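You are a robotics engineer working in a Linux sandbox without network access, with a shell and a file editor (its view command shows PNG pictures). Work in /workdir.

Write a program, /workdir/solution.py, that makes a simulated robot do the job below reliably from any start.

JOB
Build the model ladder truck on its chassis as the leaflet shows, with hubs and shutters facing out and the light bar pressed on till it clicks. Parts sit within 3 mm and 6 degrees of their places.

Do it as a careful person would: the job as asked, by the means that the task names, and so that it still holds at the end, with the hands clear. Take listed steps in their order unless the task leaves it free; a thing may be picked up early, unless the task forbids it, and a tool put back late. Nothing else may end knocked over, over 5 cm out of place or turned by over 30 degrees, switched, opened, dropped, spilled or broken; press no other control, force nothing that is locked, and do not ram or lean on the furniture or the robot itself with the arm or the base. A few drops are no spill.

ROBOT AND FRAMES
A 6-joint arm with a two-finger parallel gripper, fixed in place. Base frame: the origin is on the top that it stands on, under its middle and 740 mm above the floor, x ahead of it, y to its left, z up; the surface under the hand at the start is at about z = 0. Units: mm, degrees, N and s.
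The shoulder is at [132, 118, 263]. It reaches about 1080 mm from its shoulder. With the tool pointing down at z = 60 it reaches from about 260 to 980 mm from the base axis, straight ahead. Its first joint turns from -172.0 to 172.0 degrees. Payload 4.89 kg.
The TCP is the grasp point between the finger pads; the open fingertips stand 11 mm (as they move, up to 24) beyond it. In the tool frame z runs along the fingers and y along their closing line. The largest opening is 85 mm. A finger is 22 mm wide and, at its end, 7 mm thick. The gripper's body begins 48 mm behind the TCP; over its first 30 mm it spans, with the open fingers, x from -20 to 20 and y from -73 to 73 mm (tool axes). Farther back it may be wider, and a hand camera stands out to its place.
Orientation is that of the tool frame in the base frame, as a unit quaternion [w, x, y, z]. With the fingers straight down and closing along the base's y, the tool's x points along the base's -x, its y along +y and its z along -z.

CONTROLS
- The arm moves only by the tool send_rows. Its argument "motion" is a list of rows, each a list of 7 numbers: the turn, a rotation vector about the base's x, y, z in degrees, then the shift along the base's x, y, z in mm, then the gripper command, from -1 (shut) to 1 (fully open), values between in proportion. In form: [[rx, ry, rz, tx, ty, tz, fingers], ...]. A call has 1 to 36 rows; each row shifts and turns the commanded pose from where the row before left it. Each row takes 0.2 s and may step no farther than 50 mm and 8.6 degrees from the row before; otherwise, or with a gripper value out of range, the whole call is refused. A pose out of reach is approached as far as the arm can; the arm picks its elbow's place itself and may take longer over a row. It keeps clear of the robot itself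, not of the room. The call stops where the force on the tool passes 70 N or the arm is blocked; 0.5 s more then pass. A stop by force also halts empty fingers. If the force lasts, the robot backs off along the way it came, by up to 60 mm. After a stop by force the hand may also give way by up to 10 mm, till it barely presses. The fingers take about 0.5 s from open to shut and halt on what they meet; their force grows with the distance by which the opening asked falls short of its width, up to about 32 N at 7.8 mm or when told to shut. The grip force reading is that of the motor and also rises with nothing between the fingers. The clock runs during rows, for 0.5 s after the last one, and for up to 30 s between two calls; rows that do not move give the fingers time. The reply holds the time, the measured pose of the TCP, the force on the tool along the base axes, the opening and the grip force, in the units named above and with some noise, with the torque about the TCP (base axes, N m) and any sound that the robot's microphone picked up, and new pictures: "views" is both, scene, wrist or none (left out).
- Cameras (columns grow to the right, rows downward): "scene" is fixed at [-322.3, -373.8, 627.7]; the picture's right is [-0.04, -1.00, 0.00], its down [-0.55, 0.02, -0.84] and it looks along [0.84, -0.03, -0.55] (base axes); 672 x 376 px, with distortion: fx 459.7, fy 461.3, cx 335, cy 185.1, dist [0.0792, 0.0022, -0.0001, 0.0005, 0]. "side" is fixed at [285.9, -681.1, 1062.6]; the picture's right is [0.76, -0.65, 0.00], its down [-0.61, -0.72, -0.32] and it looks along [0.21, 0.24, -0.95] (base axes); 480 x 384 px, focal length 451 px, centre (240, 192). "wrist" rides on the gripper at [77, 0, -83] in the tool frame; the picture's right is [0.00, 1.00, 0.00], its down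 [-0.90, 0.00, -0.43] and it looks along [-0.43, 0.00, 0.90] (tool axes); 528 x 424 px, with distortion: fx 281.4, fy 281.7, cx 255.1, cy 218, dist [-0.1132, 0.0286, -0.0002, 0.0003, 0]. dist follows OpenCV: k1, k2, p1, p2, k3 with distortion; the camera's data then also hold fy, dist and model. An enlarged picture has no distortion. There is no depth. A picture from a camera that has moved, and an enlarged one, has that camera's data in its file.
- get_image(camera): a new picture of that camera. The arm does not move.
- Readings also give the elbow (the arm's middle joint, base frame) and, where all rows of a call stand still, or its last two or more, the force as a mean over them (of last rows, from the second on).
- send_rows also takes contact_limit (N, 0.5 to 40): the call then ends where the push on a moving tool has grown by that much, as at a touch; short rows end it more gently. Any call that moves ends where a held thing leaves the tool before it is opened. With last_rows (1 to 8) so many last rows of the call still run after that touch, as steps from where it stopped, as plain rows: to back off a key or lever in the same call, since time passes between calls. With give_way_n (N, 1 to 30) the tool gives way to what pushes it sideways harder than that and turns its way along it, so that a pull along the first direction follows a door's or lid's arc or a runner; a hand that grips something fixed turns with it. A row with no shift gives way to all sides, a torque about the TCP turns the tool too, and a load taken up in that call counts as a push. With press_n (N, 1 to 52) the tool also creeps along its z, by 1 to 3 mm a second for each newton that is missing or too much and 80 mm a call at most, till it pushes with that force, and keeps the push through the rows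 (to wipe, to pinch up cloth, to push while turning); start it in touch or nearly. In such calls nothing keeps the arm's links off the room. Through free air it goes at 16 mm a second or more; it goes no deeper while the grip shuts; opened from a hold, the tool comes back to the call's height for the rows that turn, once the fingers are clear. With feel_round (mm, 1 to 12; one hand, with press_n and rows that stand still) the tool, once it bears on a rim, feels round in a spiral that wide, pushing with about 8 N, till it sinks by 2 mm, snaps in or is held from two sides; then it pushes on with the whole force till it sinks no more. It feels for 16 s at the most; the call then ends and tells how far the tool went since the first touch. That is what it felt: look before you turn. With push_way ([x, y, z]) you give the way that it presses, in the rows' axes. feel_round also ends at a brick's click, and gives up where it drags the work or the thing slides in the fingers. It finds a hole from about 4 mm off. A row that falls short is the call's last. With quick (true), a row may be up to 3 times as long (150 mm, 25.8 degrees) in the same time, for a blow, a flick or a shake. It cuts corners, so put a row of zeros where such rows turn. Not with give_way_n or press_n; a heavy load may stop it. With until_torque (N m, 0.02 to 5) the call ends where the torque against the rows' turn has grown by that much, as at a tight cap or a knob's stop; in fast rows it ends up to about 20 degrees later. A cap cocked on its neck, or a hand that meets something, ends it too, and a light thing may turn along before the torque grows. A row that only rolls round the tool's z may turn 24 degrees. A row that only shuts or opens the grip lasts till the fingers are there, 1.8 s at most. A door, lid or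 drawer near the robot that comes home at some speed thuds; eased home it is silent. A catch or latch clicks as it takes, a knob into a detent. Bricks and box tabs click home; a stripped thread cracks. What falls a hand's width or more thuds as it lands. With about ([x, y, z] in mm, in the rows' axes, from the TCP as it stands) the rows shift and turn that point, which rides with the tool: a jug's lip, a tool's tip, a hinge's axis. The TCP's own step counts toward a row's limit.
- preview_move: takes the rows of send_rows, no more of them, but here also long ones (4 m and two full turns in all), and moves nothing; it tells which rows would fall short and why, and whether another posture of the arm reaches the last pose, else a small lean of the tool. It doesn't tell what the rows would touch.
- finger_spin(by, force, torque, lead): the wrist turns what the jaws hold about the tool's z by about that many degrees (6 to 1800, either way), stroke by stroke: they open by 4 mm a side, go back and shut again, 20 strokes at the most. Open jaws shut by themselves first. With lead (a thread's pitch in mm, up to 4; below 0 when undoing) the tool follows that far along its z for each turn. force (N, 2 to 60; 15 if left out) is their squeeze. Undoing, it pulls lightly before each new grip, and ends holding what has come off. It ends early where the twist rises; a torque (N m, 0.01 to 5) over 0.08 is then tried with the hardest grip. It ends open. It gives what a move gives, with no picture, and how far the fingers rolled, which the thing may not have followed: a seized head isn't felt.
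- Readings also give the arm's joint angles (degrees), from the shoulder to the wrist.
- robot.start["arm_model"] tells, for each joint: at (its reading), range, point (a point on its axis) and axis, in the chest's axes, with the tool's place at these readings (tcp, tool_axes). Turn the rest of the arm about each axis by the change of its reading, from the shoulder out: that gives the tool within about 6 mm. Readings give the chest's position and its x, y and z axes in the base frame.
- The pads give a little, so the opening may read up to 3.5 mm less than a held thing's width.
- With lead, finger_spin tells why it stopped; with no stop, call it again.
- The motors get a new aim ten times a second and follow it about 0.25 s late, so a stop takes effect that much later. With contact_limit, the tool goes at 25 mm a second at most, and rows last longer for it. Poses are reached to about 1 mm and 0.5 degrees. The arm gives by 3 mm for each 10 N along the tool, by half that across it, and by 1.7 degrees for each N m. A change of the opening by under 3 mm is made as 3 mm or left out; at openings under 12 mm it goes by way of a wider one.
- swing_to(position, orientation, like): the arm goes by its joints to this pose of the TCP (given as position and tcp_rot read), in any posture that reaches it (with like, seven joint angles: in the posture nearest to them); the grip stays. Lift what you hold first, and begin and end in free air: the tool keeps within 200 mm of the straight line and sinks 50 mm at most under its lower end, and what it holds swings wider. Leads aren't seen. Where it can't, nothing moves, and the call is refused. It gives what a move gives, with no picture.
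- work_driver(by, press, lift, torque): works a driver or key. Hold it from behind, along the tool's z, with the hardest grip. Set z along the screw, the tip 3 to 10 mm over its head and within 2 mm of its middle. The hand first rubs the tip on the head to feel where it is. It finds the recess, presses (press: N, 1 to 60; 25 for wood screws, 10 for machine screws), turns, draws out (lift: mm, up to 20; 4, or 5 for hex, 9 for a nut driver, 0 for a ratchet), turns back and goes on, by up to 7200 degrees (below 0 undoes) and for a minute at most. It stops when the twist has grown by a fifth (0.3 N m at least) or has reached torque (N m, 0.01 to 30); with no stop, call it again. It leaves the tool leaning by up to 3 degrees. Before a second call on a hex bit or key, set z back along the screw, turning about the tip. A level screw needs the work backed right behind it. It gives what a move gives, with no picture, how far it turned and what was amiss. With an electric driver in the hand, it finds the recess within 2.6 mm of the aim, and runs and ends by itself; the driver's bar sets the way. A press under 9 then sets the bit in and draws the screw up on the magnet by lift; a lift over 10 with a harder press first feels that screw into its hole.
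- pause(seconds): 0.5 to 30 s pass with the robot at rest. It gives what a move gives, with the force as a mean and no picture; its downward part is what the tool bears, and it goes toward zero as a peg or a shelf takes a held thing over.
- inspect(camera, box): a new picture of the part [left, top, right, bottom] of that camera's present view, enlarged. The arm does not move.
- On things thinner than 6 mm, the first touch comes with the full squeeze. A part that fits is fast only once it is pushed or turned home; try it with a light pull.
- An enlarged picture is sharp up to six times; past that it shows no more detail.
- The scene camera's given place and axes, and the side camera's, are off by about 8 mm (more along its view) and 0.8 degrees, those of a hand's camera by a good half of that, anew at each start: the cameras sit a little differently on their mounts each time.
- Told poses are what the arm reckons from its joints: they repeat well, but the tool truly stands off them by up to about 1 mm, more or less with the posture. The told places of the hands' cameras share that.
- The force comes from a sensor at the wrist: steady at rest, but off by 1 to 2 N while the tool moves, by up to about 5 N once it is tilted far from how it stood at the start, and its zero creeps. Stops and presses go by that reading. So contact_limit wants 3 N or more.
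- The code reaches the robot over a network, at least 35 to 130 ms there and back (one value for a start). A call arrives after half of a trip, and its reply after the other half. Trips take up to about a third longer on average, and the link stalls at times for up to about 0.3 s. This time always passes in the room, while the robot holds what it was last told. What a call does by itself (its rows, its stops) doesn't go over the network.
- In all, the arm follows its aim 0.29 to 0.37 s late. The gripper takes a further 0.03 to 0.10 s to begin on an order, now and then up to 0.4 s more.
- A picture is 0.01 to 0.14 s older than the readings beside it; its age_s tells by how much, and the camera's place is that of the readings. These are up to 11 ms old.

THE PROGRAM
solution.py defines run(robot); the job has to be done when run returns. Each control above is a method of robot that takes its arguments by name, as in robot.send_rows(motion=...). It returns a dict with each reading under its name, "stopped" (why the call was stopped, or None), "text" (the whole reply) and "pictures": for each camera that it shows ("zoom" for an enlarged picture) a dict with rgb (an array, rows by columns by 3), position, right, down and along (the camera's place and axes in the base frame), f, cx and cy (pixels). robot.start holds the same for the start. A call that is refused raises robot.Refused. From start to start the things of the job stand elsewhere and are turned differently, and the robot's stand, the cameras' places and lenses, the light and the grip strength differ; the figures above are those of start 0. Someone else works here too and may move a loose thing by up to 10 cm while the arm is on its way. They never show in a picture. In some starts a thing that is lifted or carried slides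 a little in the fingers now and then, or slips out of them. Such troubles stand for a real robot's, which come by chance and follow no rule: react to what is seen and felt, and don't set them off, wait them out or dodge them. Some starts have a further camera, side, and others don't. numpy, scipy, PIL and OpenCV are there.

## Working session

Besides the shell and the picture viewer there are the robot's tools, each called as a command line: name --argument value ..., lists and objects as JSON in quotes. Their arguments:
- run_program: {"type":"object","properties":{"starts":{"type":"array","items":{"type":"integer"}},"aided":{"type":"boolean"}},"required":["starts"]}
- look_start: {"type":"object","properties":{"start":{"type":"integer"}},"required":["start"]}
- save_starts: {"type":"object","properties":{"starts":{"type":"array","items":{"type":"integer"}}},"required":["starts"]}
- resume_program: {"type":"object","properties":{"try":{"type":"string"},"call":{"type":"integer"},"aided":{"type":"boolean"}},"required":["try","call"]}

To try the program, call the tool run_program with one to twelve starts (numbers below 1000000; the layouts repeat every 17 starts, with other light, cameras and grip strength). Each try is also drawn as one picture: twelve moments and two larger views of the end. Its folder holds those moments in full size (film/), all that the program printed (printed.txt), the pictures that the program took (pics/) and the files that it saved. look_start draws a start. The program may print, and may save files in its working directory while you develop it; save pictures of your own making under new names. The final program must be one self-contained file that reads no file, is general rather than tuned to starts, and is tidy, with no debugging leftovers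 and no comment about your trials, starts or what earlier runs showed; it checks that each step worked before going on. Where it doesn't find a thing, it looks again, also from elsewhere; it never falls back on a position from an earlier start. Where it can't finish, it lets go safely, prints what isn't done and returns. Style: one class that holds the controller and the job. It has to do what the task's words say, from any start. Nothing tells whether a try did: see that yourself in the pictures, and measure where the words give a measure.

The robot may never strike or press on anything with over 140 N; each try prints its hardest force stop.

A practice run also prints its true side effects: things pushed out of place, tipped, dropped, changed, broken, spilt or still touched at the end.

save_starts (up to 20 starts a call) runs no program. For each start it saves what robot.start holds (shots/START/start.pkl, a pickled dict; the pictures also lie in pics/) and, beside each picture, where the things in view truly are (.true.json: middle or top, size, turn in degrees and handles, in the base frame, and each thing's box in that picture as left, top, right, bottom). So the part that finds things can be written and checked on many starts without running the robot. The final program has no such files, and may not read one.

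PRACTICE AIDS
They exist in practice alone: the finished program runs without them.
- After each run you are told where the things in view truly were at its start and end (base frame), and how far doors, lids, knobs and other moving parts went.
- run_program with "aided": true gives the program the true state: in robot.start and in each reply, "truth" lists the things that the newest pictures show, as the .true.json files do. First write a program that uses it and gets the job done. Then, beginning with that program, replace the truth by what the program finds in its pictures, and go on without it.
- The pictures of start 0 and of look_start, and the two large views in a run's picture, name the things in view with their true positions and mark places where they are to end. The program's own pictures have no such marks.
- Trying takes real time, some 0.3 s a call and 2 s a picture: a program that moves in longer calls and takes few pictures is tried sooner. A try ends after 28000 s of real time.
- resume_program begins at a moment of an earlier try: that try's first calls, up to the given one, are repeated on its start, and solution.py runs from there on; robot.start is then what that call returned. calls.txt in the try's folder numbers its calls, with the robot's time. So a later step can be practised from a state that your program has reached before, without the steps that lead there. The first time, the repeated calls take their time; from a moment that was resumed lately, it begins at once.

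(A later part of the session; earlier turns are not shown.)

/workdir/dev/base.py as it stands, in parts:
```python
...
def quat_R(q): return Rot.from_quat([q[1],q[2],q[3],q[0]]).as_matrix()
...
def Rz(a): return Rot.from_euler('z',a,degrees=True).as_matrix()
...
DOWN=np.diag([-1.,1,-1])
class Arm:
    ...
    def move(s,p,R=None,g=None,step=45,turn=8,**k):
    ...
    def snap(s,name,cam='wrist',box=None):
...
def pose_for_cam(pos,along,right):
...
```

```bash
cd /workdir && ls -R runs/003_start1; cut -c1-400 runs/003_start1/printed.txt; cat runs/003_start1/calls.txt | cut -c1-300
```

```text
runs/003_start1:
calls.txt
film
film.png
l0.pkl
l0.png
pics
printed.txt
s0.pkl
s0.png
solution.py

runs/003_start1/film:
00_0s.png
01_0s.png
02_0s.png
03_0s.png
04_0s.png
05_0s.png
06_5s.png
07_5s.png
08_5s.png
09_5s.png
10_5s.png
11_5s.png

runs/003_start1/pics:
000_scene.json
000_scene.png
000_side.json
000_side.png
000_wrist.json
000_wrist.png
001_zoom.json
001_zoom.png
003_wrist.json
003_wrist.png
[{'name': 'model truck chassis', 'centre': [590.0, -358.0, 34.0], 'size': [290.0, 110.0, 50.0], 'yaw': -45.0, 'tilt': 0, 'foot_top_z': [9.0, 59.0]}, {'name': 'model wheel', 'centre': [450.0, -364.0, 23.0], 'size': [28.0, 28.0, 13.0], 'yaw': -45.0, 'tilt': 90, 'foot_top_z': [8.0, 38.0]}, {'name': 'model wheel', 'centre': [494.0, -408.0, 23.0], 'size': [28.0, 28.0, 13.0], 'yaw': -45.0, 'tilt': 90, '
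1.92 times; it has an f, cx and cy of its own
{'position': array([  592.4, -1115.7,   703. ]), 'right': array([0.9928, 0.12  , 0.    ]), 'down': array([ 0.08  , -0.6618, -0.7454]), 'along': array([-0.0894,  0.7401, -0.6666]), 'f': 855.9, 'cx': 156.4, 'cy': 349.0, 'age_s': 0.077} (378, 672, 3)
[ 553.70054834 -366.01518041  303.16798813] [[ 1.94173883e-01  7.07106781e-01  6.79923895e-01]
 [ 1.94173883e-01 -7.07106781e-01  6.79923895e-01]
 [ 9.61557594e-01 -2.03157961e-17 -2.74603339e-01]]
t: 4.5
position: [553.4, -366.7, 303.8]
tcp_rot: [-0.23, 0.737, 0.307, 0.556]
ft_force: [-1.1, -0.4, -1.5]
wrist_torque: [0.26, -0.08, -0.08]
opening: 85.0
grasp_force: 0.1
joint angles: [-70.6, 29.3, 0.0, 88.0, 60.7, 30.0, 29.6]
elbow: [136.0, -194.1, 634.1]
joints allow a turn about the tool's z of: [140.0, -200.0]
chest position: [0.0, -0.2, 263.1]
chest axes: [[1.0, 0.0, 0.0], [0.0, 1.0, 0.0], [0.0, 0.0, 1.0]]
taken
[{'name': 'model truck chassis', 'centre': [590.0, -358.0, 34.0], 'size': [290.0, 110.0, 50.0], 'yaw': -45.0, 'tilt': 0, 'foot_top_z': [9.0, 59.0]}, {'name': 'model wheel', 'centre': [450.0, -364.0, 23.0], 'size': [28.0, 28.0, 13.0], 'yaw': -45.0, 'tilt': 90, 'foot_top_z': [8.0, 38.0]}, {'name': 'model wheel', 'centre': [494.0, -408.0, 23.0], 'size': [28.0, 28.0, 13.0], 'yaw': -45.0, 'tilt': 90, '
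1 0.1 s inspect
2 4.5 s send_rows
3 4.6 s get_image
```

View /workdir/runs/003_start1/film.png

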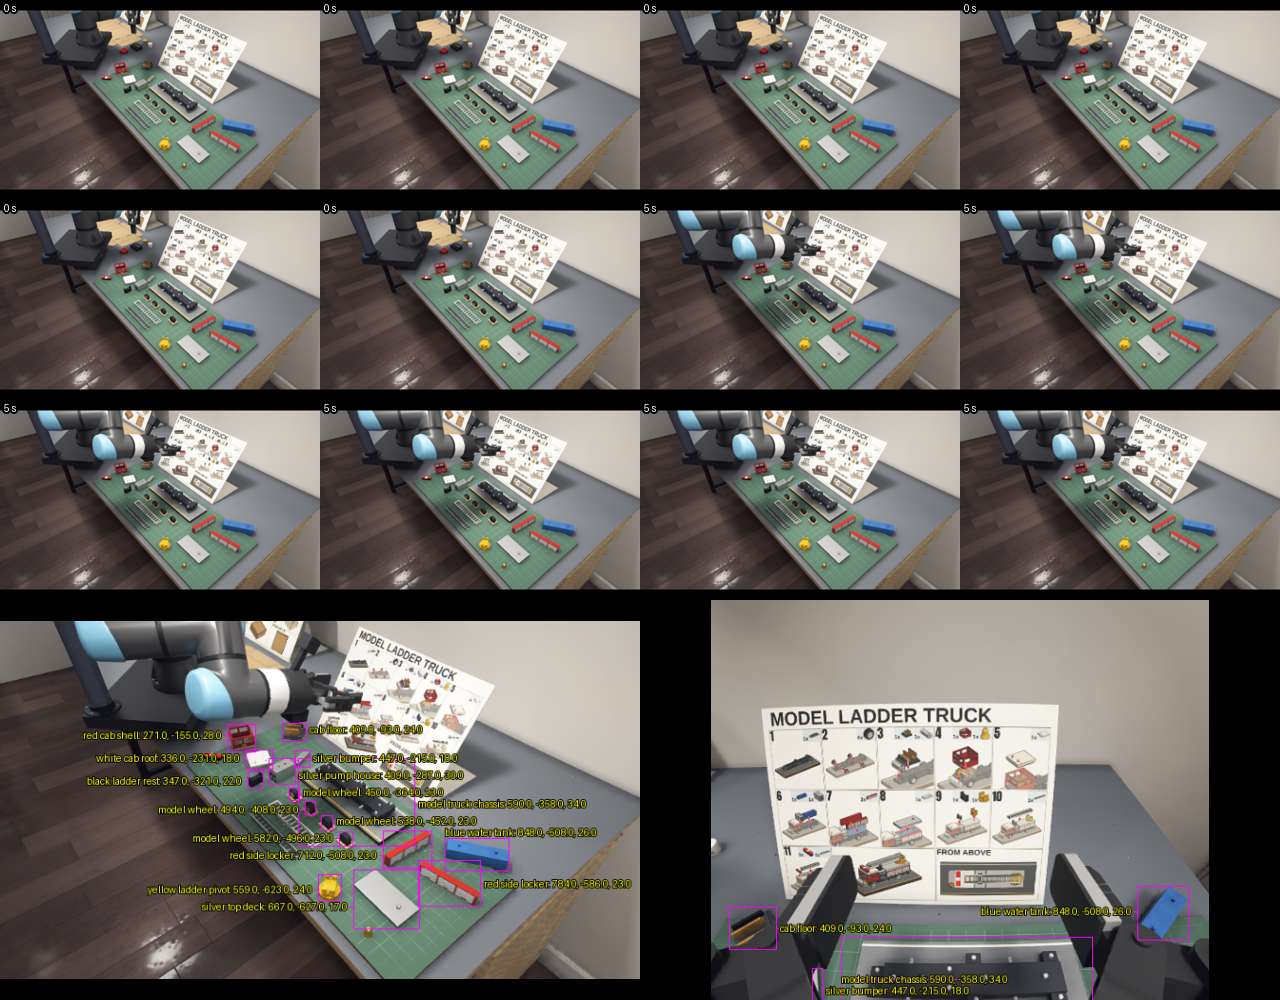

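```bash
cd /workdir && cat dev/base.py > solution.py; cat >> solution.py <<'EOF'

def run(robot):
    a=Arm(robot)
    C=np.array([590,-358,0.]); M=Rz(-45)
    W=lambda v: C+M@np.array(v,float)
    p,R=pose_for_cam(W([-20,-90,400]),M@[0,0.75,-0.66],M@[1,0,0])
    r=a.move(p,R)
    r=a.snap('l0')
    xs=[58,114,174,237,298,362]
    for j,(y0,y1) in enumerate([(133,205),(198,268)]):
        for i in range(5):
            a.snap(f'p{j*5+i+1}','wrist',[xs[i]-3,y0,xs[i+1]+8,y1])
    p,R=pose_for_cam(W([-20,-40,400]),M@[0,0.55,-0.83],M@[1,0,0])
    r=a.move(p,R)
    r=a.snap('l1')
    for i,x in enumerate([60,120,180,240,290]):
        a.snap(f'q{i}','wrist',[x,180,x+100,260])
EOF
```

```text
(no output)
```

run_program --starts '[1]'

```text
start 1: the program ran to its end; ended at 7 s after 19 calls; force stops 0; side effects: none; picture: runs/004_start1/film.png
truly, at the start (base frame, mm): model truck chassis middle [590.0, -358.0, 34.0], turned -45.0 degrees; model wheel middle [450.0, -364.0, 23.0], turned -45.0 degrees; model wheel middle [494.0, -408.0, 23.0], turned -45.0 degrees; model wheel middle [538.0, -452.0, 23.0], turned -45.0 degrees; model wheel middle [582.0, -496.0, 23.0], turned -45.0 degrees; silver bumper middle [447.0, -215.0, 18.0], turned -23.0 degrees; cab floor middle [409.0, -93.0, 24.0], turned -95.0 degrees; red cab shell middle [271.0, -155.0, 28.0], turned -153.0 degrees; white cab roof middle [336.0, -231.0, 18.0], turned 115.0 degrees; silver pump house middle [409.0, -287.0, 30.0], turned -45.0 degrees; blue water tank middle [848.0, -508.0, 26.0], turned -9.0 degrees; red side locker middle [784.0, -586.0, 23.0], turned -33.0 degrees; red side locker middle [712.0, -508.0, 23.0], turned 41.0 degrees; silver top deck middle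 [667.0, -627.0, 17.0], turned -45.0 degrees; yellow ladder pivot middle [559.0, -623.0, 24.0], turned -4.0 degrees; black ladder rest middle [347.0, -321.0, 22.0], turned -42.0 degrees
truly, at the end (base frame, mm): model truck chassis middle [590.0, -358.0, 34.0], turned -45.0 degrees; model wheel middle [450.0, -364.0, 23.0], turned -45.0 degrees; model wheel middle [494.0, -408.0, 23.0], turned -45.0 degrees; model wheel middle [538.0, -452.0, 23.0], turned -45.0 degrees; model wheel middle [582.0, -496.0, 23.0], turned -45.0 degrees; silver bumper middle [447.0, -215.0, 18.0], turned -23.0 degrees; cab floor middle [409.0, -93.0, 24.0], turned -95.0 degrees; red cab shell middle [271.0, -155.0, 28.0], turned -153.0 degrees; white cab roof middle [336.0, -231.0, 18.0], turned 115.0 degrees; silver pump house middle [409.0, -287.0, 30.0], turned -45.0 degrees; blue water tank middle [848.0, -508.0, 26.0], turned -9.0 degrees; red side locker middle [784.0, -586.0, 23.0], turned -33.0 degrees; red side locker middle [712.0, -508.0, 23.0], turned 41.0 degrees; silver top deck middle [667.0, -627.0, 17.0], turned -45.0 degrees; yellow ladder pivot middle [559.0, -623.0, 24.0], turned -4.0 degrees; black ladder rest middle [347.0, -321.0, 22.0], turned -42.0 degrees
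```

```bash
cd /workdir && cat > dev/mont.py <<'EOF'
import sys
from PIL import Image
out,cols=sys.argv[1],int(sys.argv[2]); ims=[Image.open(f).convert('RGB') for f in sys.argv[3:]]
w=max(i.size[0] for i in ims); h=max(i.size[1] for i in ims)
rows=(len(ims)+cols-1)//cols
W=Image.new('RGB',(w*cols,h*rows))
for k,i in enumerate(ims): W.paste(i,((k%cols)*w,(k//cols)*h))
W.save(out)
EOF
cd runs/004_start1; python3 ../../dev/mont.py ../../pics/leafA.png 3 p1.png p2.png p3.png p4.png p5.png p6.png;  python3 ../../dev/mont.py ../../pics/leafB.png 3 p7.png p8.png p9.png p10.png l1.png q0.png; python3 ../../dev/mont.py ../../pics/leafC.png 2 q1.png q2.png q3.png q4.png
```

```text
(no output)
```

View /workdir/pics/leafA.png

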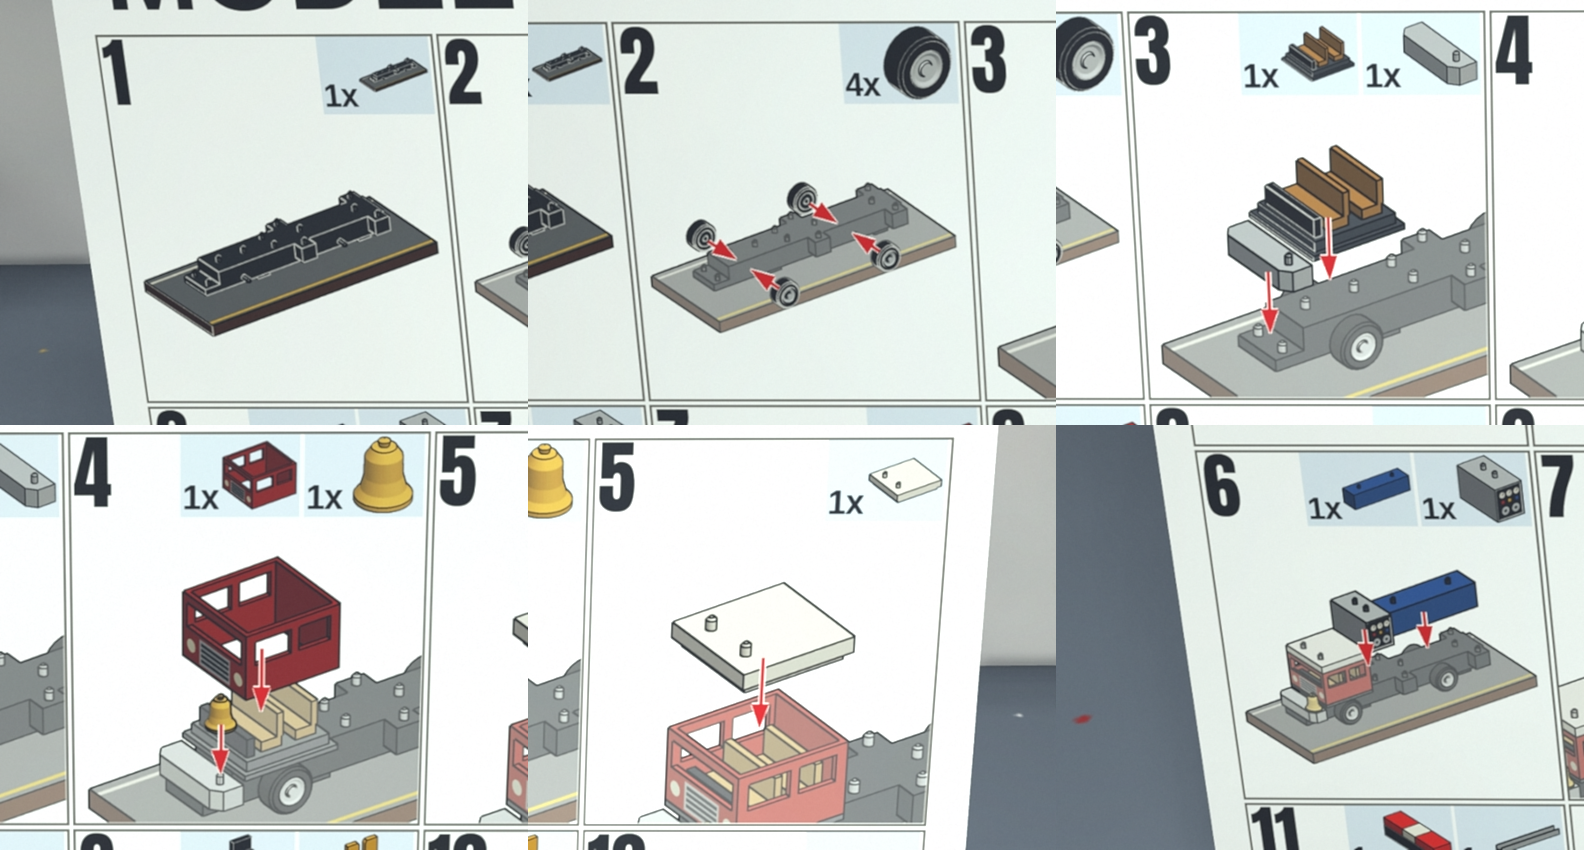

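View /workdir/pics/leafB.png

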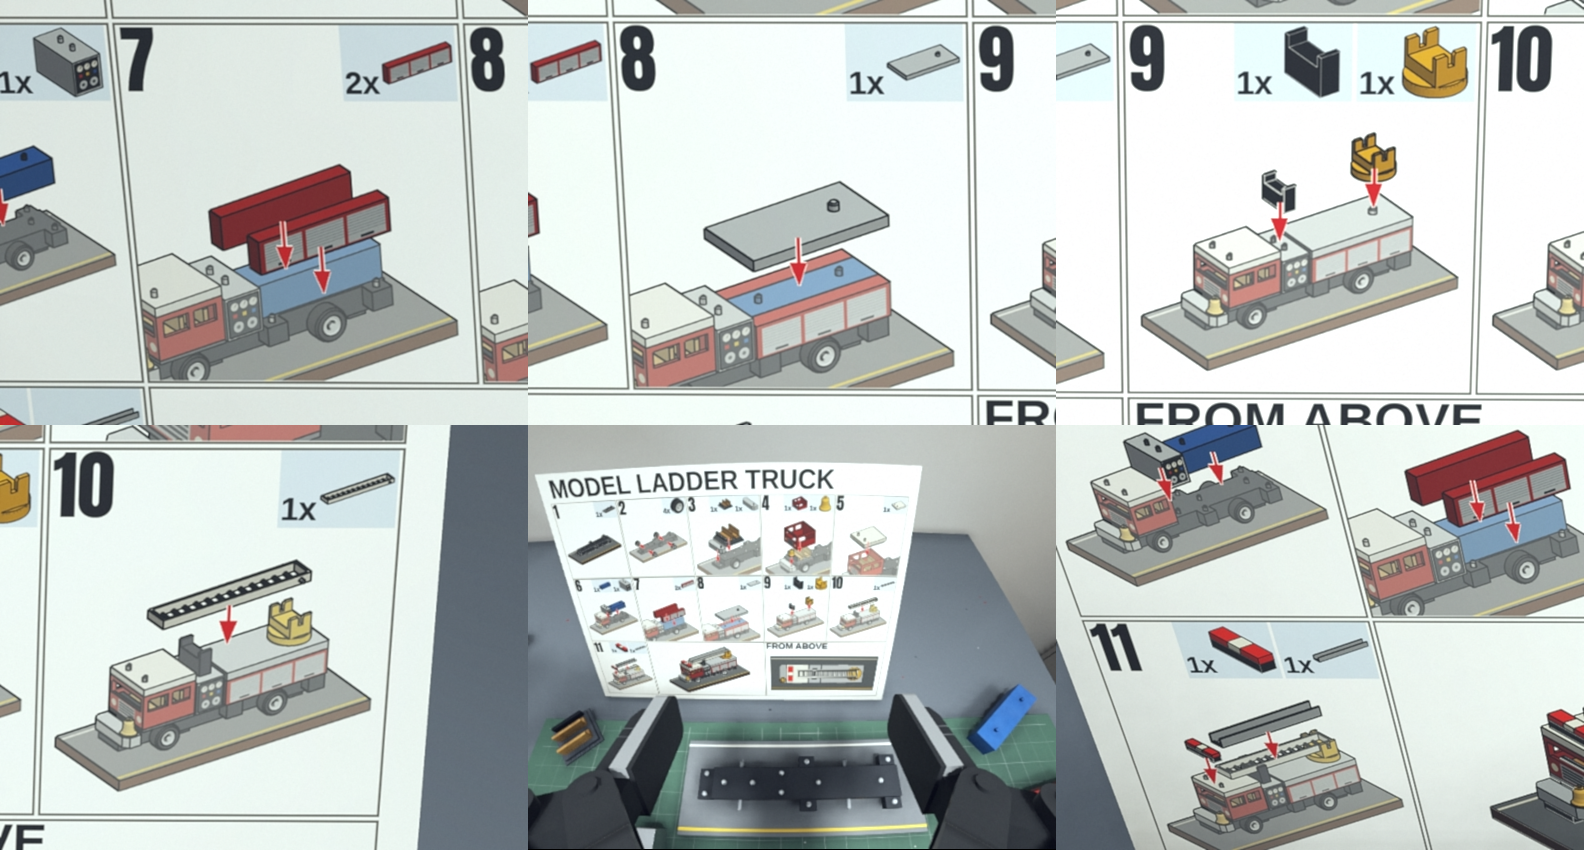

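View /workdir/pics/leafC.png

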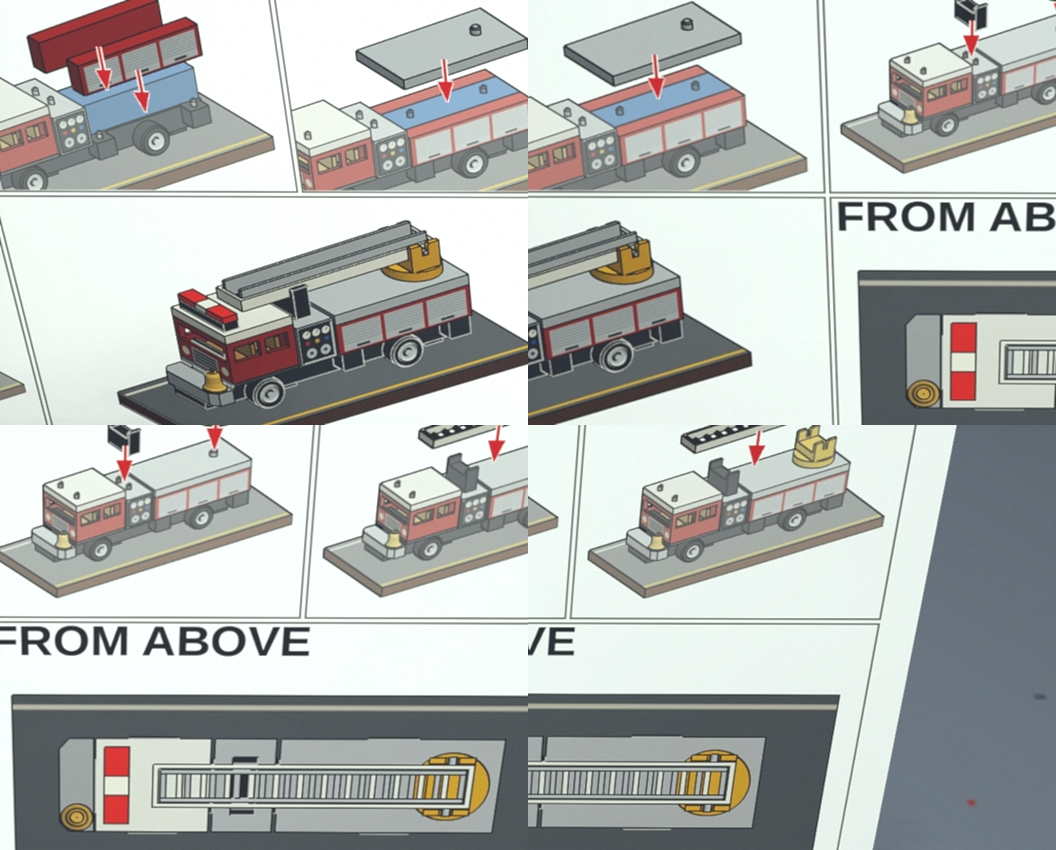

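```bash
cd /workdir && cat >> dev/base.py <<'EOF'
def proj(pic,P):
    P=np.atleast_2d(P)-pic['position']
    C=np.array([pic['right'],pic['down'],pic['along']])
    q=P@C.T; x=q[:,0]/q[:,2]; y=q[:,1]/q[:,2]
    if 'dist' in pic:
        k1,k2,p1,p2,k3=pic['dist']; r2=x*x+y*y; g=1+k1*r2+k2*r2*r2+k3*r2**3
        x,y=x*g+2*p1*x*y+p2*(r2+2*x*x), y*g+p1*(r2+2*y*y)+2*p2*x*y
    return np.stack([pic['cx']+pic['f']*x,pic['cy']+pic.get('fy',pic['f'])*y],1)
def wrist_now(a):
    w=dict(a.r.start['pictures']['wrist']); 
    R0=quat_R(a.r.start['tcp_rot']); p0=np.array(a.r.start['position'])
    R=quat_R(a.last['tcp_rot']); p=np.array(a.last['position'])
    for k in ('right','down','along'): w[k]=R@R0.T@w[k]
    w['position']=p+R@R0.T@(w['position']-p0)
    return w
def zoom_on(a,name,P,rad):
    w=wrist_now(a); u=proj(w,P)[0]; d=(np.array(P)-w['position'])@w['along']
    h=max(36,rad*w['f']/d); ww=h*528/424
    box=[int(max(0,u[0]-ww)),int(max(0,u[1]-h)),int(min(528,u[0]+ww)),int(min(424,u[1]+h))]
    return a.snap(name,'wrist',box)
def look_pose(P,psi,tilt,dist,up=20):
    """tool yaw psi; line of sight tilt degrees from the vertical; target seen 'up' degrees above the optical axis"""
    h=Rz(psi)@np.array([1.,0,0]); rt=Rz(psi)@np.array([0,1.,0])
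    t=np.radians(tilt); los=h*np.sin(t)+np.array([0,0,-np.cos(t)])
    t=np.radians(tilt+up); al=h*np.sin(t)+np.array([0,0,-np.cos(t)])
    return pose_for_cam(np.array(P)-los*dist,al,rt)
EOF
cat dev/base.py > solution.py; cat >> solution.py <<'EOF'

def run(robot):
    a=Arm(robot)
    C=np.array([590,-358,0.]); M=Rz(-45)
    W=lambda v: C+M@np.array(v,float)
    def go(p,R):
        # turn by yaw in steps so that the wrist never wraps
        r=a.move(p,R)
        print(np.round(p),r['joint angles'],np.round(np.array(r['position'])-p,1))
    k=0
    # chassis, from the near side and both ends
    for psi,tilt in [(-45,0),(-90,15),(-135,5),(-180,0),(-135,25),(-45,35),(0,25),(45,0),(45,30),(45,50),(90,20),(120,10)]:
        p,R=look_pose(W([0,0,40]),psi,tilt,230,up=12)
        if psi==-135 or psi==-180:
            p,R=look_pose(W([0,0,40]),psi,min(tilt,8),260,up=12)
        go(p,R)
        a.snap(f'c{k}')
        for j,x in enumerate([-85,0,85]):
            try: zoom_on(a,f'c{k}_{j}',W([x,0,40]),48)
            except robot.Refused as e: print(e)
        k+=1
EOF
```

```text
(no output)
```

run_program --starts '[1]' --aided true

```text
start 1: the program ran to its end; ended at 28 s after 60 calls; force stops 0; side effects: none; picture: runs/005_start1/film.png
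truly, at the start (base frame, mm): model truck chassis middle [590.0, -358.0, 34.0], turned -45.0 degrees; model wheel middle [450.0, -364.0, 23.0], turned -45.0 degrees; model wheel middle [494.0, -408.0, 23.0], turned -45.0 degrees; model wheel middle [538.0, -452.0, 23.0], turned -45.0 degrees; model wheel middle [582.0, -496.0, 23.0], turned -45.0 degrees; silver bumper middle [447.0, -215.0, 18.0], turned -23.0 degrees; cab floor middle [409.0, -93.0, 24.0], turned -95.0 degrees; red cab shell middle [271.0, -155.0, 28.0], turned -153.0 degrees; white cab roof middle [336.0, -231.0, 18.0], turned 115.0 degrees; silver pump house middle [409.0, -287.0, 30.0], turned -45.0 degrees; blue water tank middle [848.0, -508.0, 26.0], turned -9.0 degrees; red side locker middle [784.0, -586.0, 23.0], turned -33.0 degrees; red side locker middle [712.0, -508.0, 23.0], turned 41.0 degrees; silver top deck middle [667.0, -627.0, 17.0], turned -45.0 degrees; yellow ladder pivot middle [559.0, -623.0, 24.0], turned -4.0 degrees; black ladder rest middle [347.0, -321.0, 22.0], turned -42.0 degrees
truly, at the end (base frame, mm): model truck chassis middle [590.0, -358.0, 34.0], turned -45.0 degrees; model wheel middle [450.0, -364.0, 23.0], turned -45.0 degrees; model wheel middle [494.0, -408.0, 23.0], turned -45.0 degrees; model wheel middle [538.0, -452.0, 23.0], turned -45.0 degrees; model wheel middle [582.0, -496.0, 23.0], turned -45.0 degrees; silver bumper middle [447.0, -215.0, 18.0], turned -23.0 degrees; cab floor middle [409.0, -93.0, 24.0], turned -95.0 degrees; red cab shell middle [271.0, -155.0, 28.0], turned -153.0 degrees; white cab roof middle [336.0, -231.0, 18.0], turned 115.0 degrees; silver pump house middle [409.0, -287.0, 30.0], turned -45.0 degrees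; blue water tank middle [848.0, -508.0, 26.0], turned -9.0 degrees; red side locker middle [784.0, -586.0, 23.0], turned -33.0 degrees; red side locker middle [712.0, -508.0, 23.0], turned 41.0 degrees; silver top deck middle [667.0, -627.0, 17.0], turned -45.0 degrees; yellow ladder pivot middle [559.0, -623.0, 24.0], turned -4.0 degrees; black ladder rest middle [347.0, -321.0, 22.0], turned -42.0 degrees
[ 629. -397.  171.] [-45.9, 41.2, 0.0, 71.7, 99.3, 90.2, -1.1] [0.1 0.2 0.3]
[ 590. -378.  181.] [-46.9, 28.8, 0.0, 94.2, 124.0, 91.1, 43.0] [ 0.   0.3 -0.1]
[ 561. -387.  206.] [-53.3, 24.9, 0.0, 96.1, 119.8, 81.5, 81.9] [-0.   0.1 -0.2]
[ 534. -358.  201.] [-54.8, 17.7, 0.0, 110.9, 136.3, 78.8, 125.9] [ 0.1  0.2 -0. ]
[ 567. -381.  208.] [-51.3, 24.8, 0.0, 95.7, 120.0, 84.5, 83.6] [-0.4  0.6  0.1]
[ 569. -337.  180.] [-46.3, 20.8, 0.0, 117.3, 159.8, 89.6, -1.0] [0.6 0.7 0.6]
[ 585. -358.  183.] [-49.8, 24.1, 0.0, 104.3, 136.1, 81.3, -49.0] [0.1 1.1 0.9]
[ 629. -319.  171.] [-36.1, 32.2, 0.0, 90.4, 120.5, 103.3, -80.9] [0.1 0.3 0.8]
[ 578. -370.  182.] [-54.0, 26.8, 0.0, 97.8, 122.0, 73.7, -99.4] [0.5 1.  1.3]
[ 544. -404.  167.] [-65.1, 30.2, 0.0, 98.1, 114.3, 56.0, -114.2] [0.1 0.2 1.4]
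[ 590. -351.  183.] [-47.3, 28.5, 0.0, 92.9, 116.6, 85.7, -137.5] [0.1 0.4 1. ]
[ 574. -330.  179.] [-45.0, 23.6, 0.0, 103.6, 130.7, 90.9, -165.2] [0.1 0.7 0.3]
```

```bash
cd /workdir; d=$(ls -d runs/* | tail -1); cat $d/printed.txt; cd $d; python3 ../../dev/mont.py ../../pics/m.png 4 c0.png c1.png c2.png c3.png c4.png c5.png c6.png c7.png c8.png c9.png c10.png c11.png; python3 ../../dev/mont.py ../../pics/m2.png 3 c7_?.png c8_?.png c9_?.png
```

```text
[ 629. -397.  171.] [-45.9, 41.2, 0.0, 71.7, 99.3, 90.2, -1.1] [0.1 0.2 0.3]
[ 590. -378.  181.] [-46.9, 28.8, 0.0, 94.2, 124.0, 91.1, 43.0] [ 0.   0.3 -0.1]
[ 561. -387.  206.] [-53.3, 24.9, 0.0, 96.1, 119.8, 81.5, 81.9] [-0.   0.1 -0.2]
[ 534. -358.  201.] [-54.8, 17.7, 0.0, 110.9, 136.3, 78.8, 125.9] [ 0.1  0.2 -0. ]
[ 567. -381.  208.] [-51.3, 24.8, 0.0, 95.7, 120.0, 84.5, 83.6] [-0.4  0.6  0.1]
[ 569. -337.  180.] [-46.3, 20.8, 0.0, 117.3, 159.8, 89.6, -1.0] [0.6 0.7 0.6]
[ 585. -358.  183.] [-49.8, 24.1, 0.0, 104.3, 136.1, 81.3, -49.0] [0.1 1.1 0.9]
[ 629. -319.  171.] [-36.1, 32.2, 0.0, 90.4, 120.5, 103.3, -80.9] [0.1 0.3 0.8]
[ 578. -370.  182.] [-54.0, 26.8, 0.0, 97.8, 122.0, 73.7, -99.4] [0.5 1.  1.3]
[ 544. -404.  167.] [-65.1, 30.2, 0.0, 98.1, 114.3, 56.0, -114.2] [0.1 0.2 1.4]
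[ 590. -351.  183.] [-47.3, 28.5, 0.0, 92.9, 116.6, 85.7, -137.5] [0.1 0.4 1. ]
[ 574. -330.  179.] [-45.0, 23.6, 0.0, 103.6, 130.7, 90.9, -165.2] [0.1 0.7 0.3]
```

View /workdir/pics/m.png

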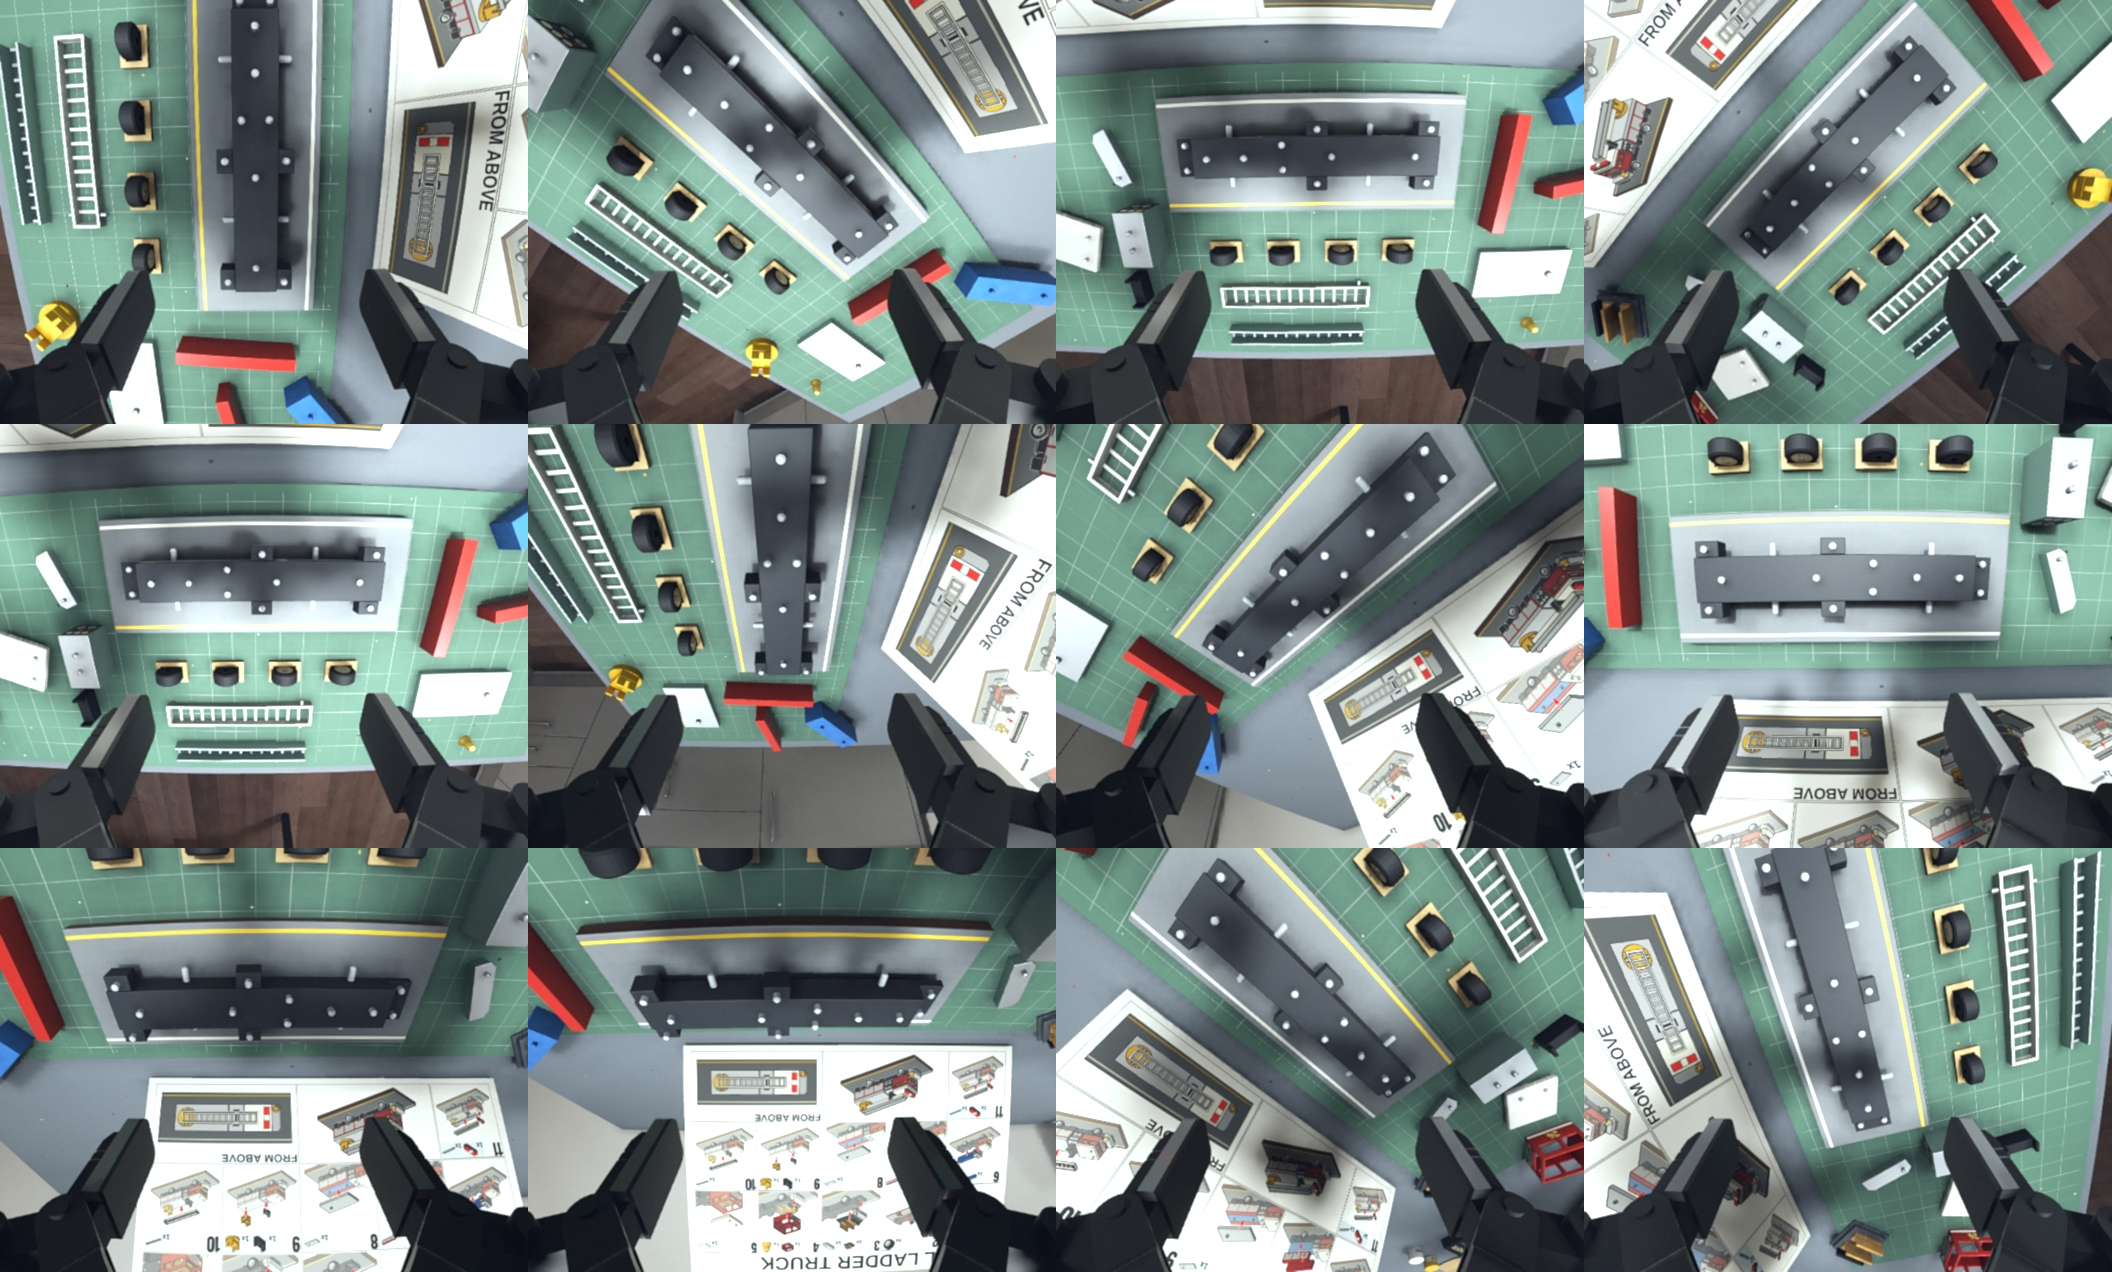

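View /workdir/pics/m2.png

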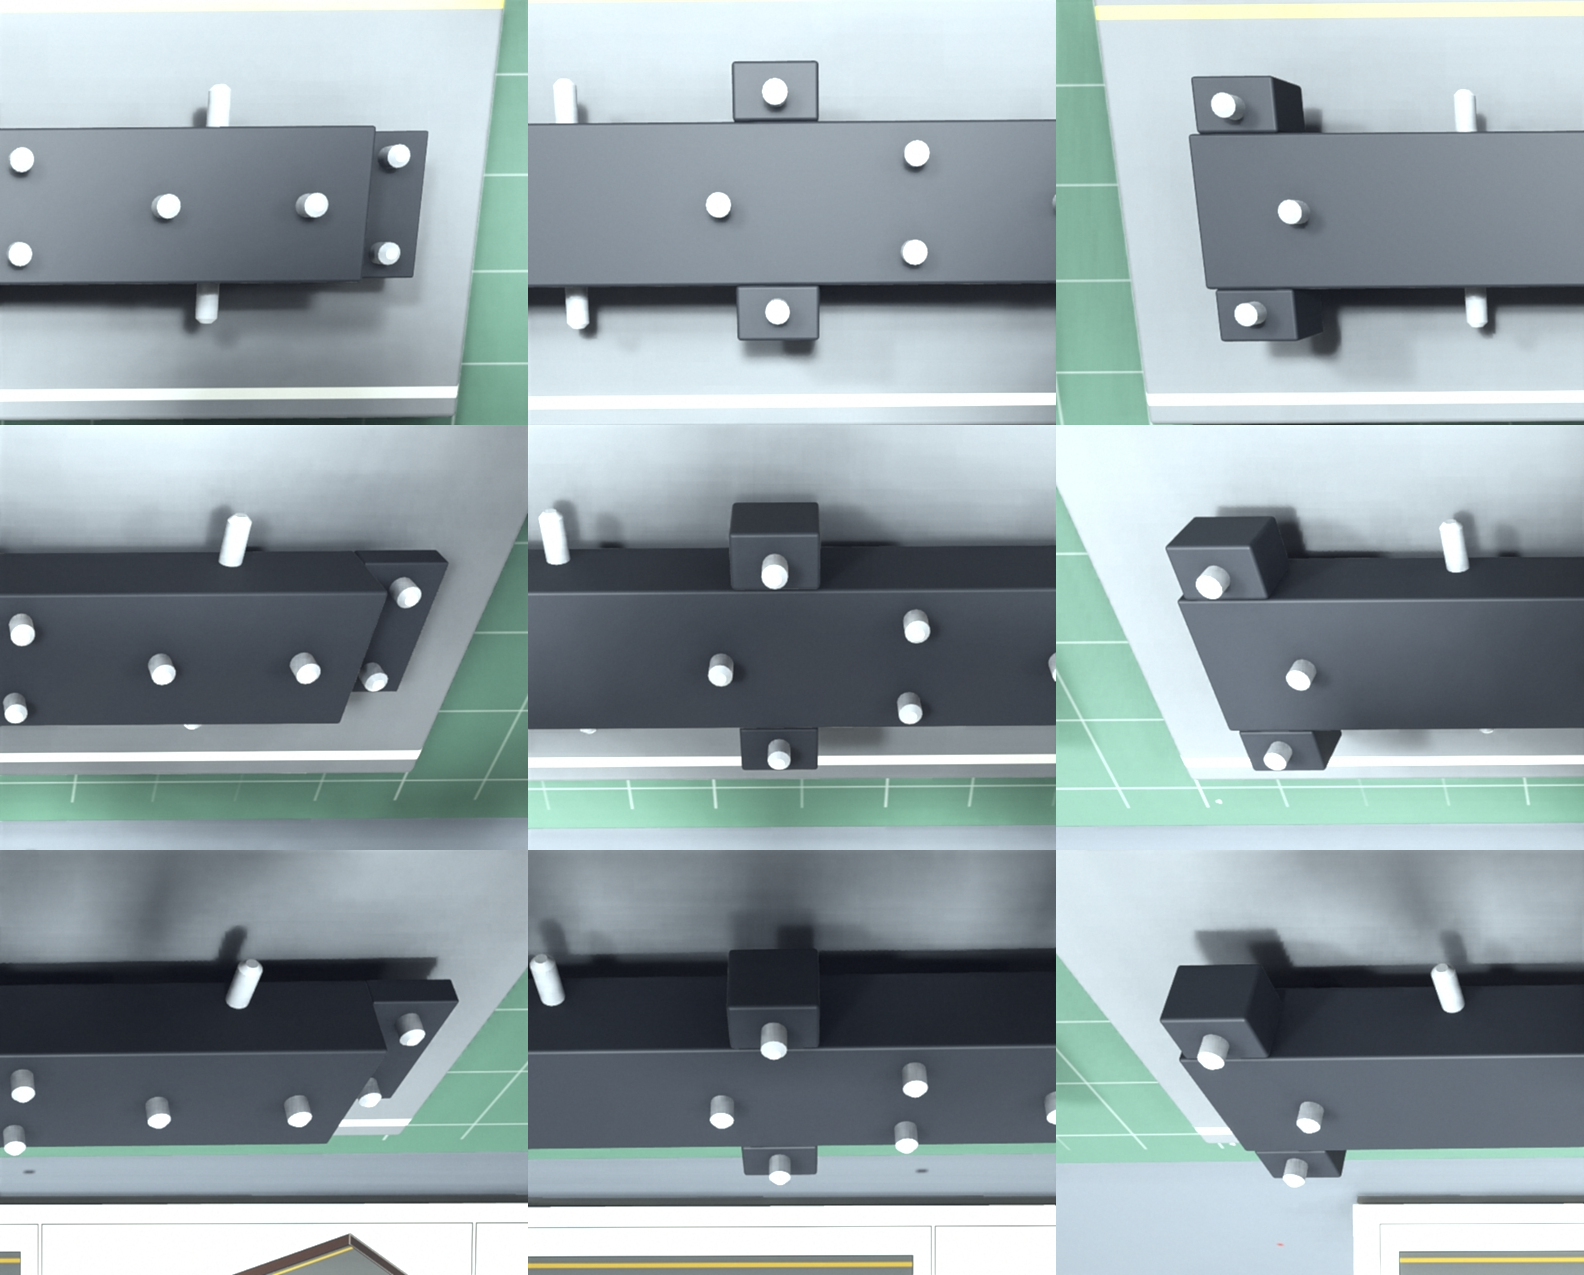

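```bash
cd /workdir && python3 - <<'EOF'
import pickle,numpy as np
d=pickle.load(open('shots/1/start.pkl','rb'))['pictures']['side']
def bp(u,v,z):
    r=d['along']+d['right']*(u-d['cx'])/d['f']+d['down']*(v-d['cy'])/d['f']
    return np.round(d['position']+r*(z-d['position'][2])/r[2])
for n,u,v in [('bell',397,265),('bar',65,253),('lad',241,240),('lad2',241,267),('pivot',340,264),('rest',148,234),('w1',203,212)]: print(n,bp(u,v,18))
EOF
```

```text
bell [ 630. -699.   18.]
bar [ 203. -231.   18.]
lad [ 458. -453.   18.]
lad2 [ 420. -490.   18.]
pivot [ 556. -621.   18.]
rest [ 340. -316.   18.]
w1 [ 446. -360.   18.]
```

```bash
cd /workdir && cat >> dev/base.py <<'EOF'
def yaw_go(a,P,psi,tilt,dist,up=12):
    p,R=look_pose(P,psi,tilt,dist,up)
    cur=getattr(a,'psi',0.)
    n=int(np.ceil(abs(psi-cur)/60))
    p0=a.p.copy()
    for i in range(1,n):
        q=p0+(p-p0)*i/n; q[2]=max(q[2],170)
        a.move(q,Rz(cur+(psi-cur)*i/n)@DOWN)
    a.psi=psi
    r=a.move(p,R)
    r=a.move(p,R)
    return r
EOF
cat dev/base.py > solution.py; cat >> solution.py <<'EOF'

def run(robot):
    a=Arm(robot)
    C=np.array([590,-358,0.]); M=Rz(-45)
    W=lambda v: C+M@np.array(v,float)
    parts=dict(bumper=(447,-215,18,36),floor=(409,-93,24,48),shell=(271,-155,28,50),bar=(208,-236,16,34),roof=(336,-231,18,46),house=(409,-287,30,42),rest=(347,-321,22,28),
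      w1=(450,-364,23,26),w4=(582,-496,23,26),ladA=(420,-415,16,48),ladB=(505,-500,16,48),upA=(390,-462,16,48),upB=(460,-530,16,48),pivot=(559,-623,24,32),bell=(633,-701,18,22),deck=(667,-627,17,62),locker=(712,-508,23,62),tank=(848,-508,26,64))
    names=list(parts)
    k=0
    for psi,tilt in [(-45,0),(45,0),(90,55),(45,58),(0,50),(-45,58),(-100,25),(-190,35)]:
        for n in names:
            P=np.array(parts[n][:3],float)
            if psi<-150 and n in('tank','locker','deck','bell'): continue
            d=210 if tilt<30 else 225
            p,R=look_pose(P,psi,tilt,d,12)
            r=yaw_go(a,P,psi,tilt,d)
            if np.linalg.norm(np.array(r['position'])-p)>3: print('short',n,psi,tilt,np.array(r['position'])-p); a.p=np.array(r['position']); a.R=quat_R(r['tcp_rot'])
            try: zoom_on(a,f'{n}_{k}',P,parts[n][3])
            except robot.Refused as e: print(e)
        names=names[::-1]
        k+=1
EOF
```

```text
(no output)
```

run_program --starts '[1]' --aided true

```text
start 1: the program ran to its end; ended at 321 s after 422 calls; force stops 0; side effects: none; picture: runs/006_start1/film.png
truly, at the start (base frame, mm): model truck chassis middle [590.0, -358.0, 34.0], turned -45.0 degrees; model wheel middle [450.0, -364.0, 23.0], turned -45.0 degrees; model wheel middle [494.0, -408.0, 23.0], turned -45.0 degrees; model wheel middle [538.0, -452.0, 23.0], turned -45.0 degrees; model wheel middle [582.0, -496.0, 23.0], turned -45.0 degrees; silver bumper middle [447.0, -215.0, 18.0], turned -23.0 degrees; cab floor middle [409.0, -93.0, 24.0], turned -95.0 degrees; red cab shell middle [271.0, -155.0, 28.0], turned -153.0 degrees; white cab roof middle [336.0, -231.0, 18.0], turned 115.0 degrees; silver pump house middle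 [409.0, -287.0, 30.0], turned -45.0 degrees; blue water tank middle [848.0, -508.0, 26.0], turned -9.0 degrees; red side locker middle [784.0, -586.0, 23.0], turned -33.0 degrees; red side locker middle [712.0, -508.0, 23.0], turned 41.0 degrees; silver top deck middle [667.0, -627.0, 17.0], turned -45.0 degrees; yellow ladder pivot middle [559.0, -623.0, 24.0], turned -4.0 degrees; black ladder rest middle [347.0, -321.0, 22.0], turned -42.0 degrees
truly, at the end (base frame, mm): model truck chassis middle [590.0, -358.0, 34.0], turned -45.0 degrees; model wheel middle [450.0, -364.0, 23.0], turned -45.0 degrees; model wheel middle [494.0, -408.0, 23.0], turned -45.0 degrees; model wheel middle [538.0, -452.0, 23.0], turned -45.0 degrees; model wheel middle [582.0, -496.0, 23.0], turned -45.0 degrees; silver bumper middle [447.0, -215.0, 18.0], turned -23.0 degrees; cab floor middle [409.0, -93.0, 24.0], turned -95.0 degrees; red cab shell middle [271.0, -155.0, 28.0], turned -153.0 degrees; white cab roof middle [336.0, -231.0, 18.0], turned 115.0 degrees; silver pump house middle [409.0, -287.0, 30.0], turned -45.0 degrees; blue water tank middle [848.0, -508.0, 26.0], turned -9.0 degrees; red side locker middle [784.0, -586.0, 23.0], turned -33.0 degrees; red side locker middle [712.0, -508.0, 23.0], turned 41.0 degrees; silver top deck middle [667.0, -627.0, 17.0], turned -45.0 degrees; yellow ladder pivot middle [559.0, -623.0, 24.0], turned -4.0 degrees; black ladder rest middle [347.0, -321.0, 22.0], turned -42.0 degrees
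short bell -45 0 [-69.65225438  74.15225438   5.39411823]
short deck -45 0 [-102.05225438    1.45225438    6.39411823]
short locker -45 0 [-97.25225438 -75.64774562  -0.20588177]
short tank -45 0 [-229.05225438  -72.64774562   -2.90588177]
short tank 45 0 [-84.45225438 -54.15225438  23.29411823]
short bar 90 55 [27.9        34.52467851  4.30871233]
short pivot 90 55 [-71.8         67.72467851  -6.29128767]
short bell 90 55 [-144.6         145.52467851   -0.49128767]
-139 is not a number from 0 to 528
short deck 90 55 [-176.5          72.12467851    0.50871233]
short locker 90 55 [-213.          -44.27532149   -5.49128767]
short tank 90 55 [-339.6         -41.17532149   -8.69128767]
short bell 45 58 [29.5471041  66.7471041  -0.88090162]
short shell 45 58 [-60.6528959  -78.1528959  -12.18090162]
short floor 45 58 [-198.6528959  -140.1528959    -8.18090162]
short floor 0 50 [  34.25979109 -107.9          -4.08441672]
short shell 0 50 [172.25979109 -45.9         -8.08441672]
-93 is not a number from 0 to 424
short bar 0 50 [234.05979109  34.9          3.61558328]
-274107 is not a number from 0 to 528
short roof 0 50 [106.05979109  29.9          1.61558328]
short rest -45 58 [ 76.3471041  -31.5471041    0.51909838]
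short house -45 58 [ 14.2471041  -64.7471041   -7.28090162]
short roof -45 58 [  87.2471041  -120.7471041     4.71909838]
short bar -45 58 [ 215.1471041  -115.7471041     6.71909838]
-1045070143 is not a number from 0 to 528
short shell -45 58 [ 152.2471041  -196.7471041    -5.28090162]
793516 is not a number from 0 to 424
short floor -45 58 [  14.2471041  -258.7471041    -1.28090162]
23762 is not a number from 0 to 528
short bumper -45 58 [ -23.7528959  -136.7471041     4.71909838]
short bar -100 25 [58.98278527 76.00513953 11.01222247]
```

```bash
cd /workdir; d=$(ls -d runs/* | tail -1); echo $d; cd $d; for n in bumper floor shell bar roof house rest w1 w4 ladA ladB upA upB pivot bell deck locker tank; do python3 ../../dev/mont.py ../../pics/m_$n.png 4 ${n}_?.png; done
```

```text
runs/006_start1
```

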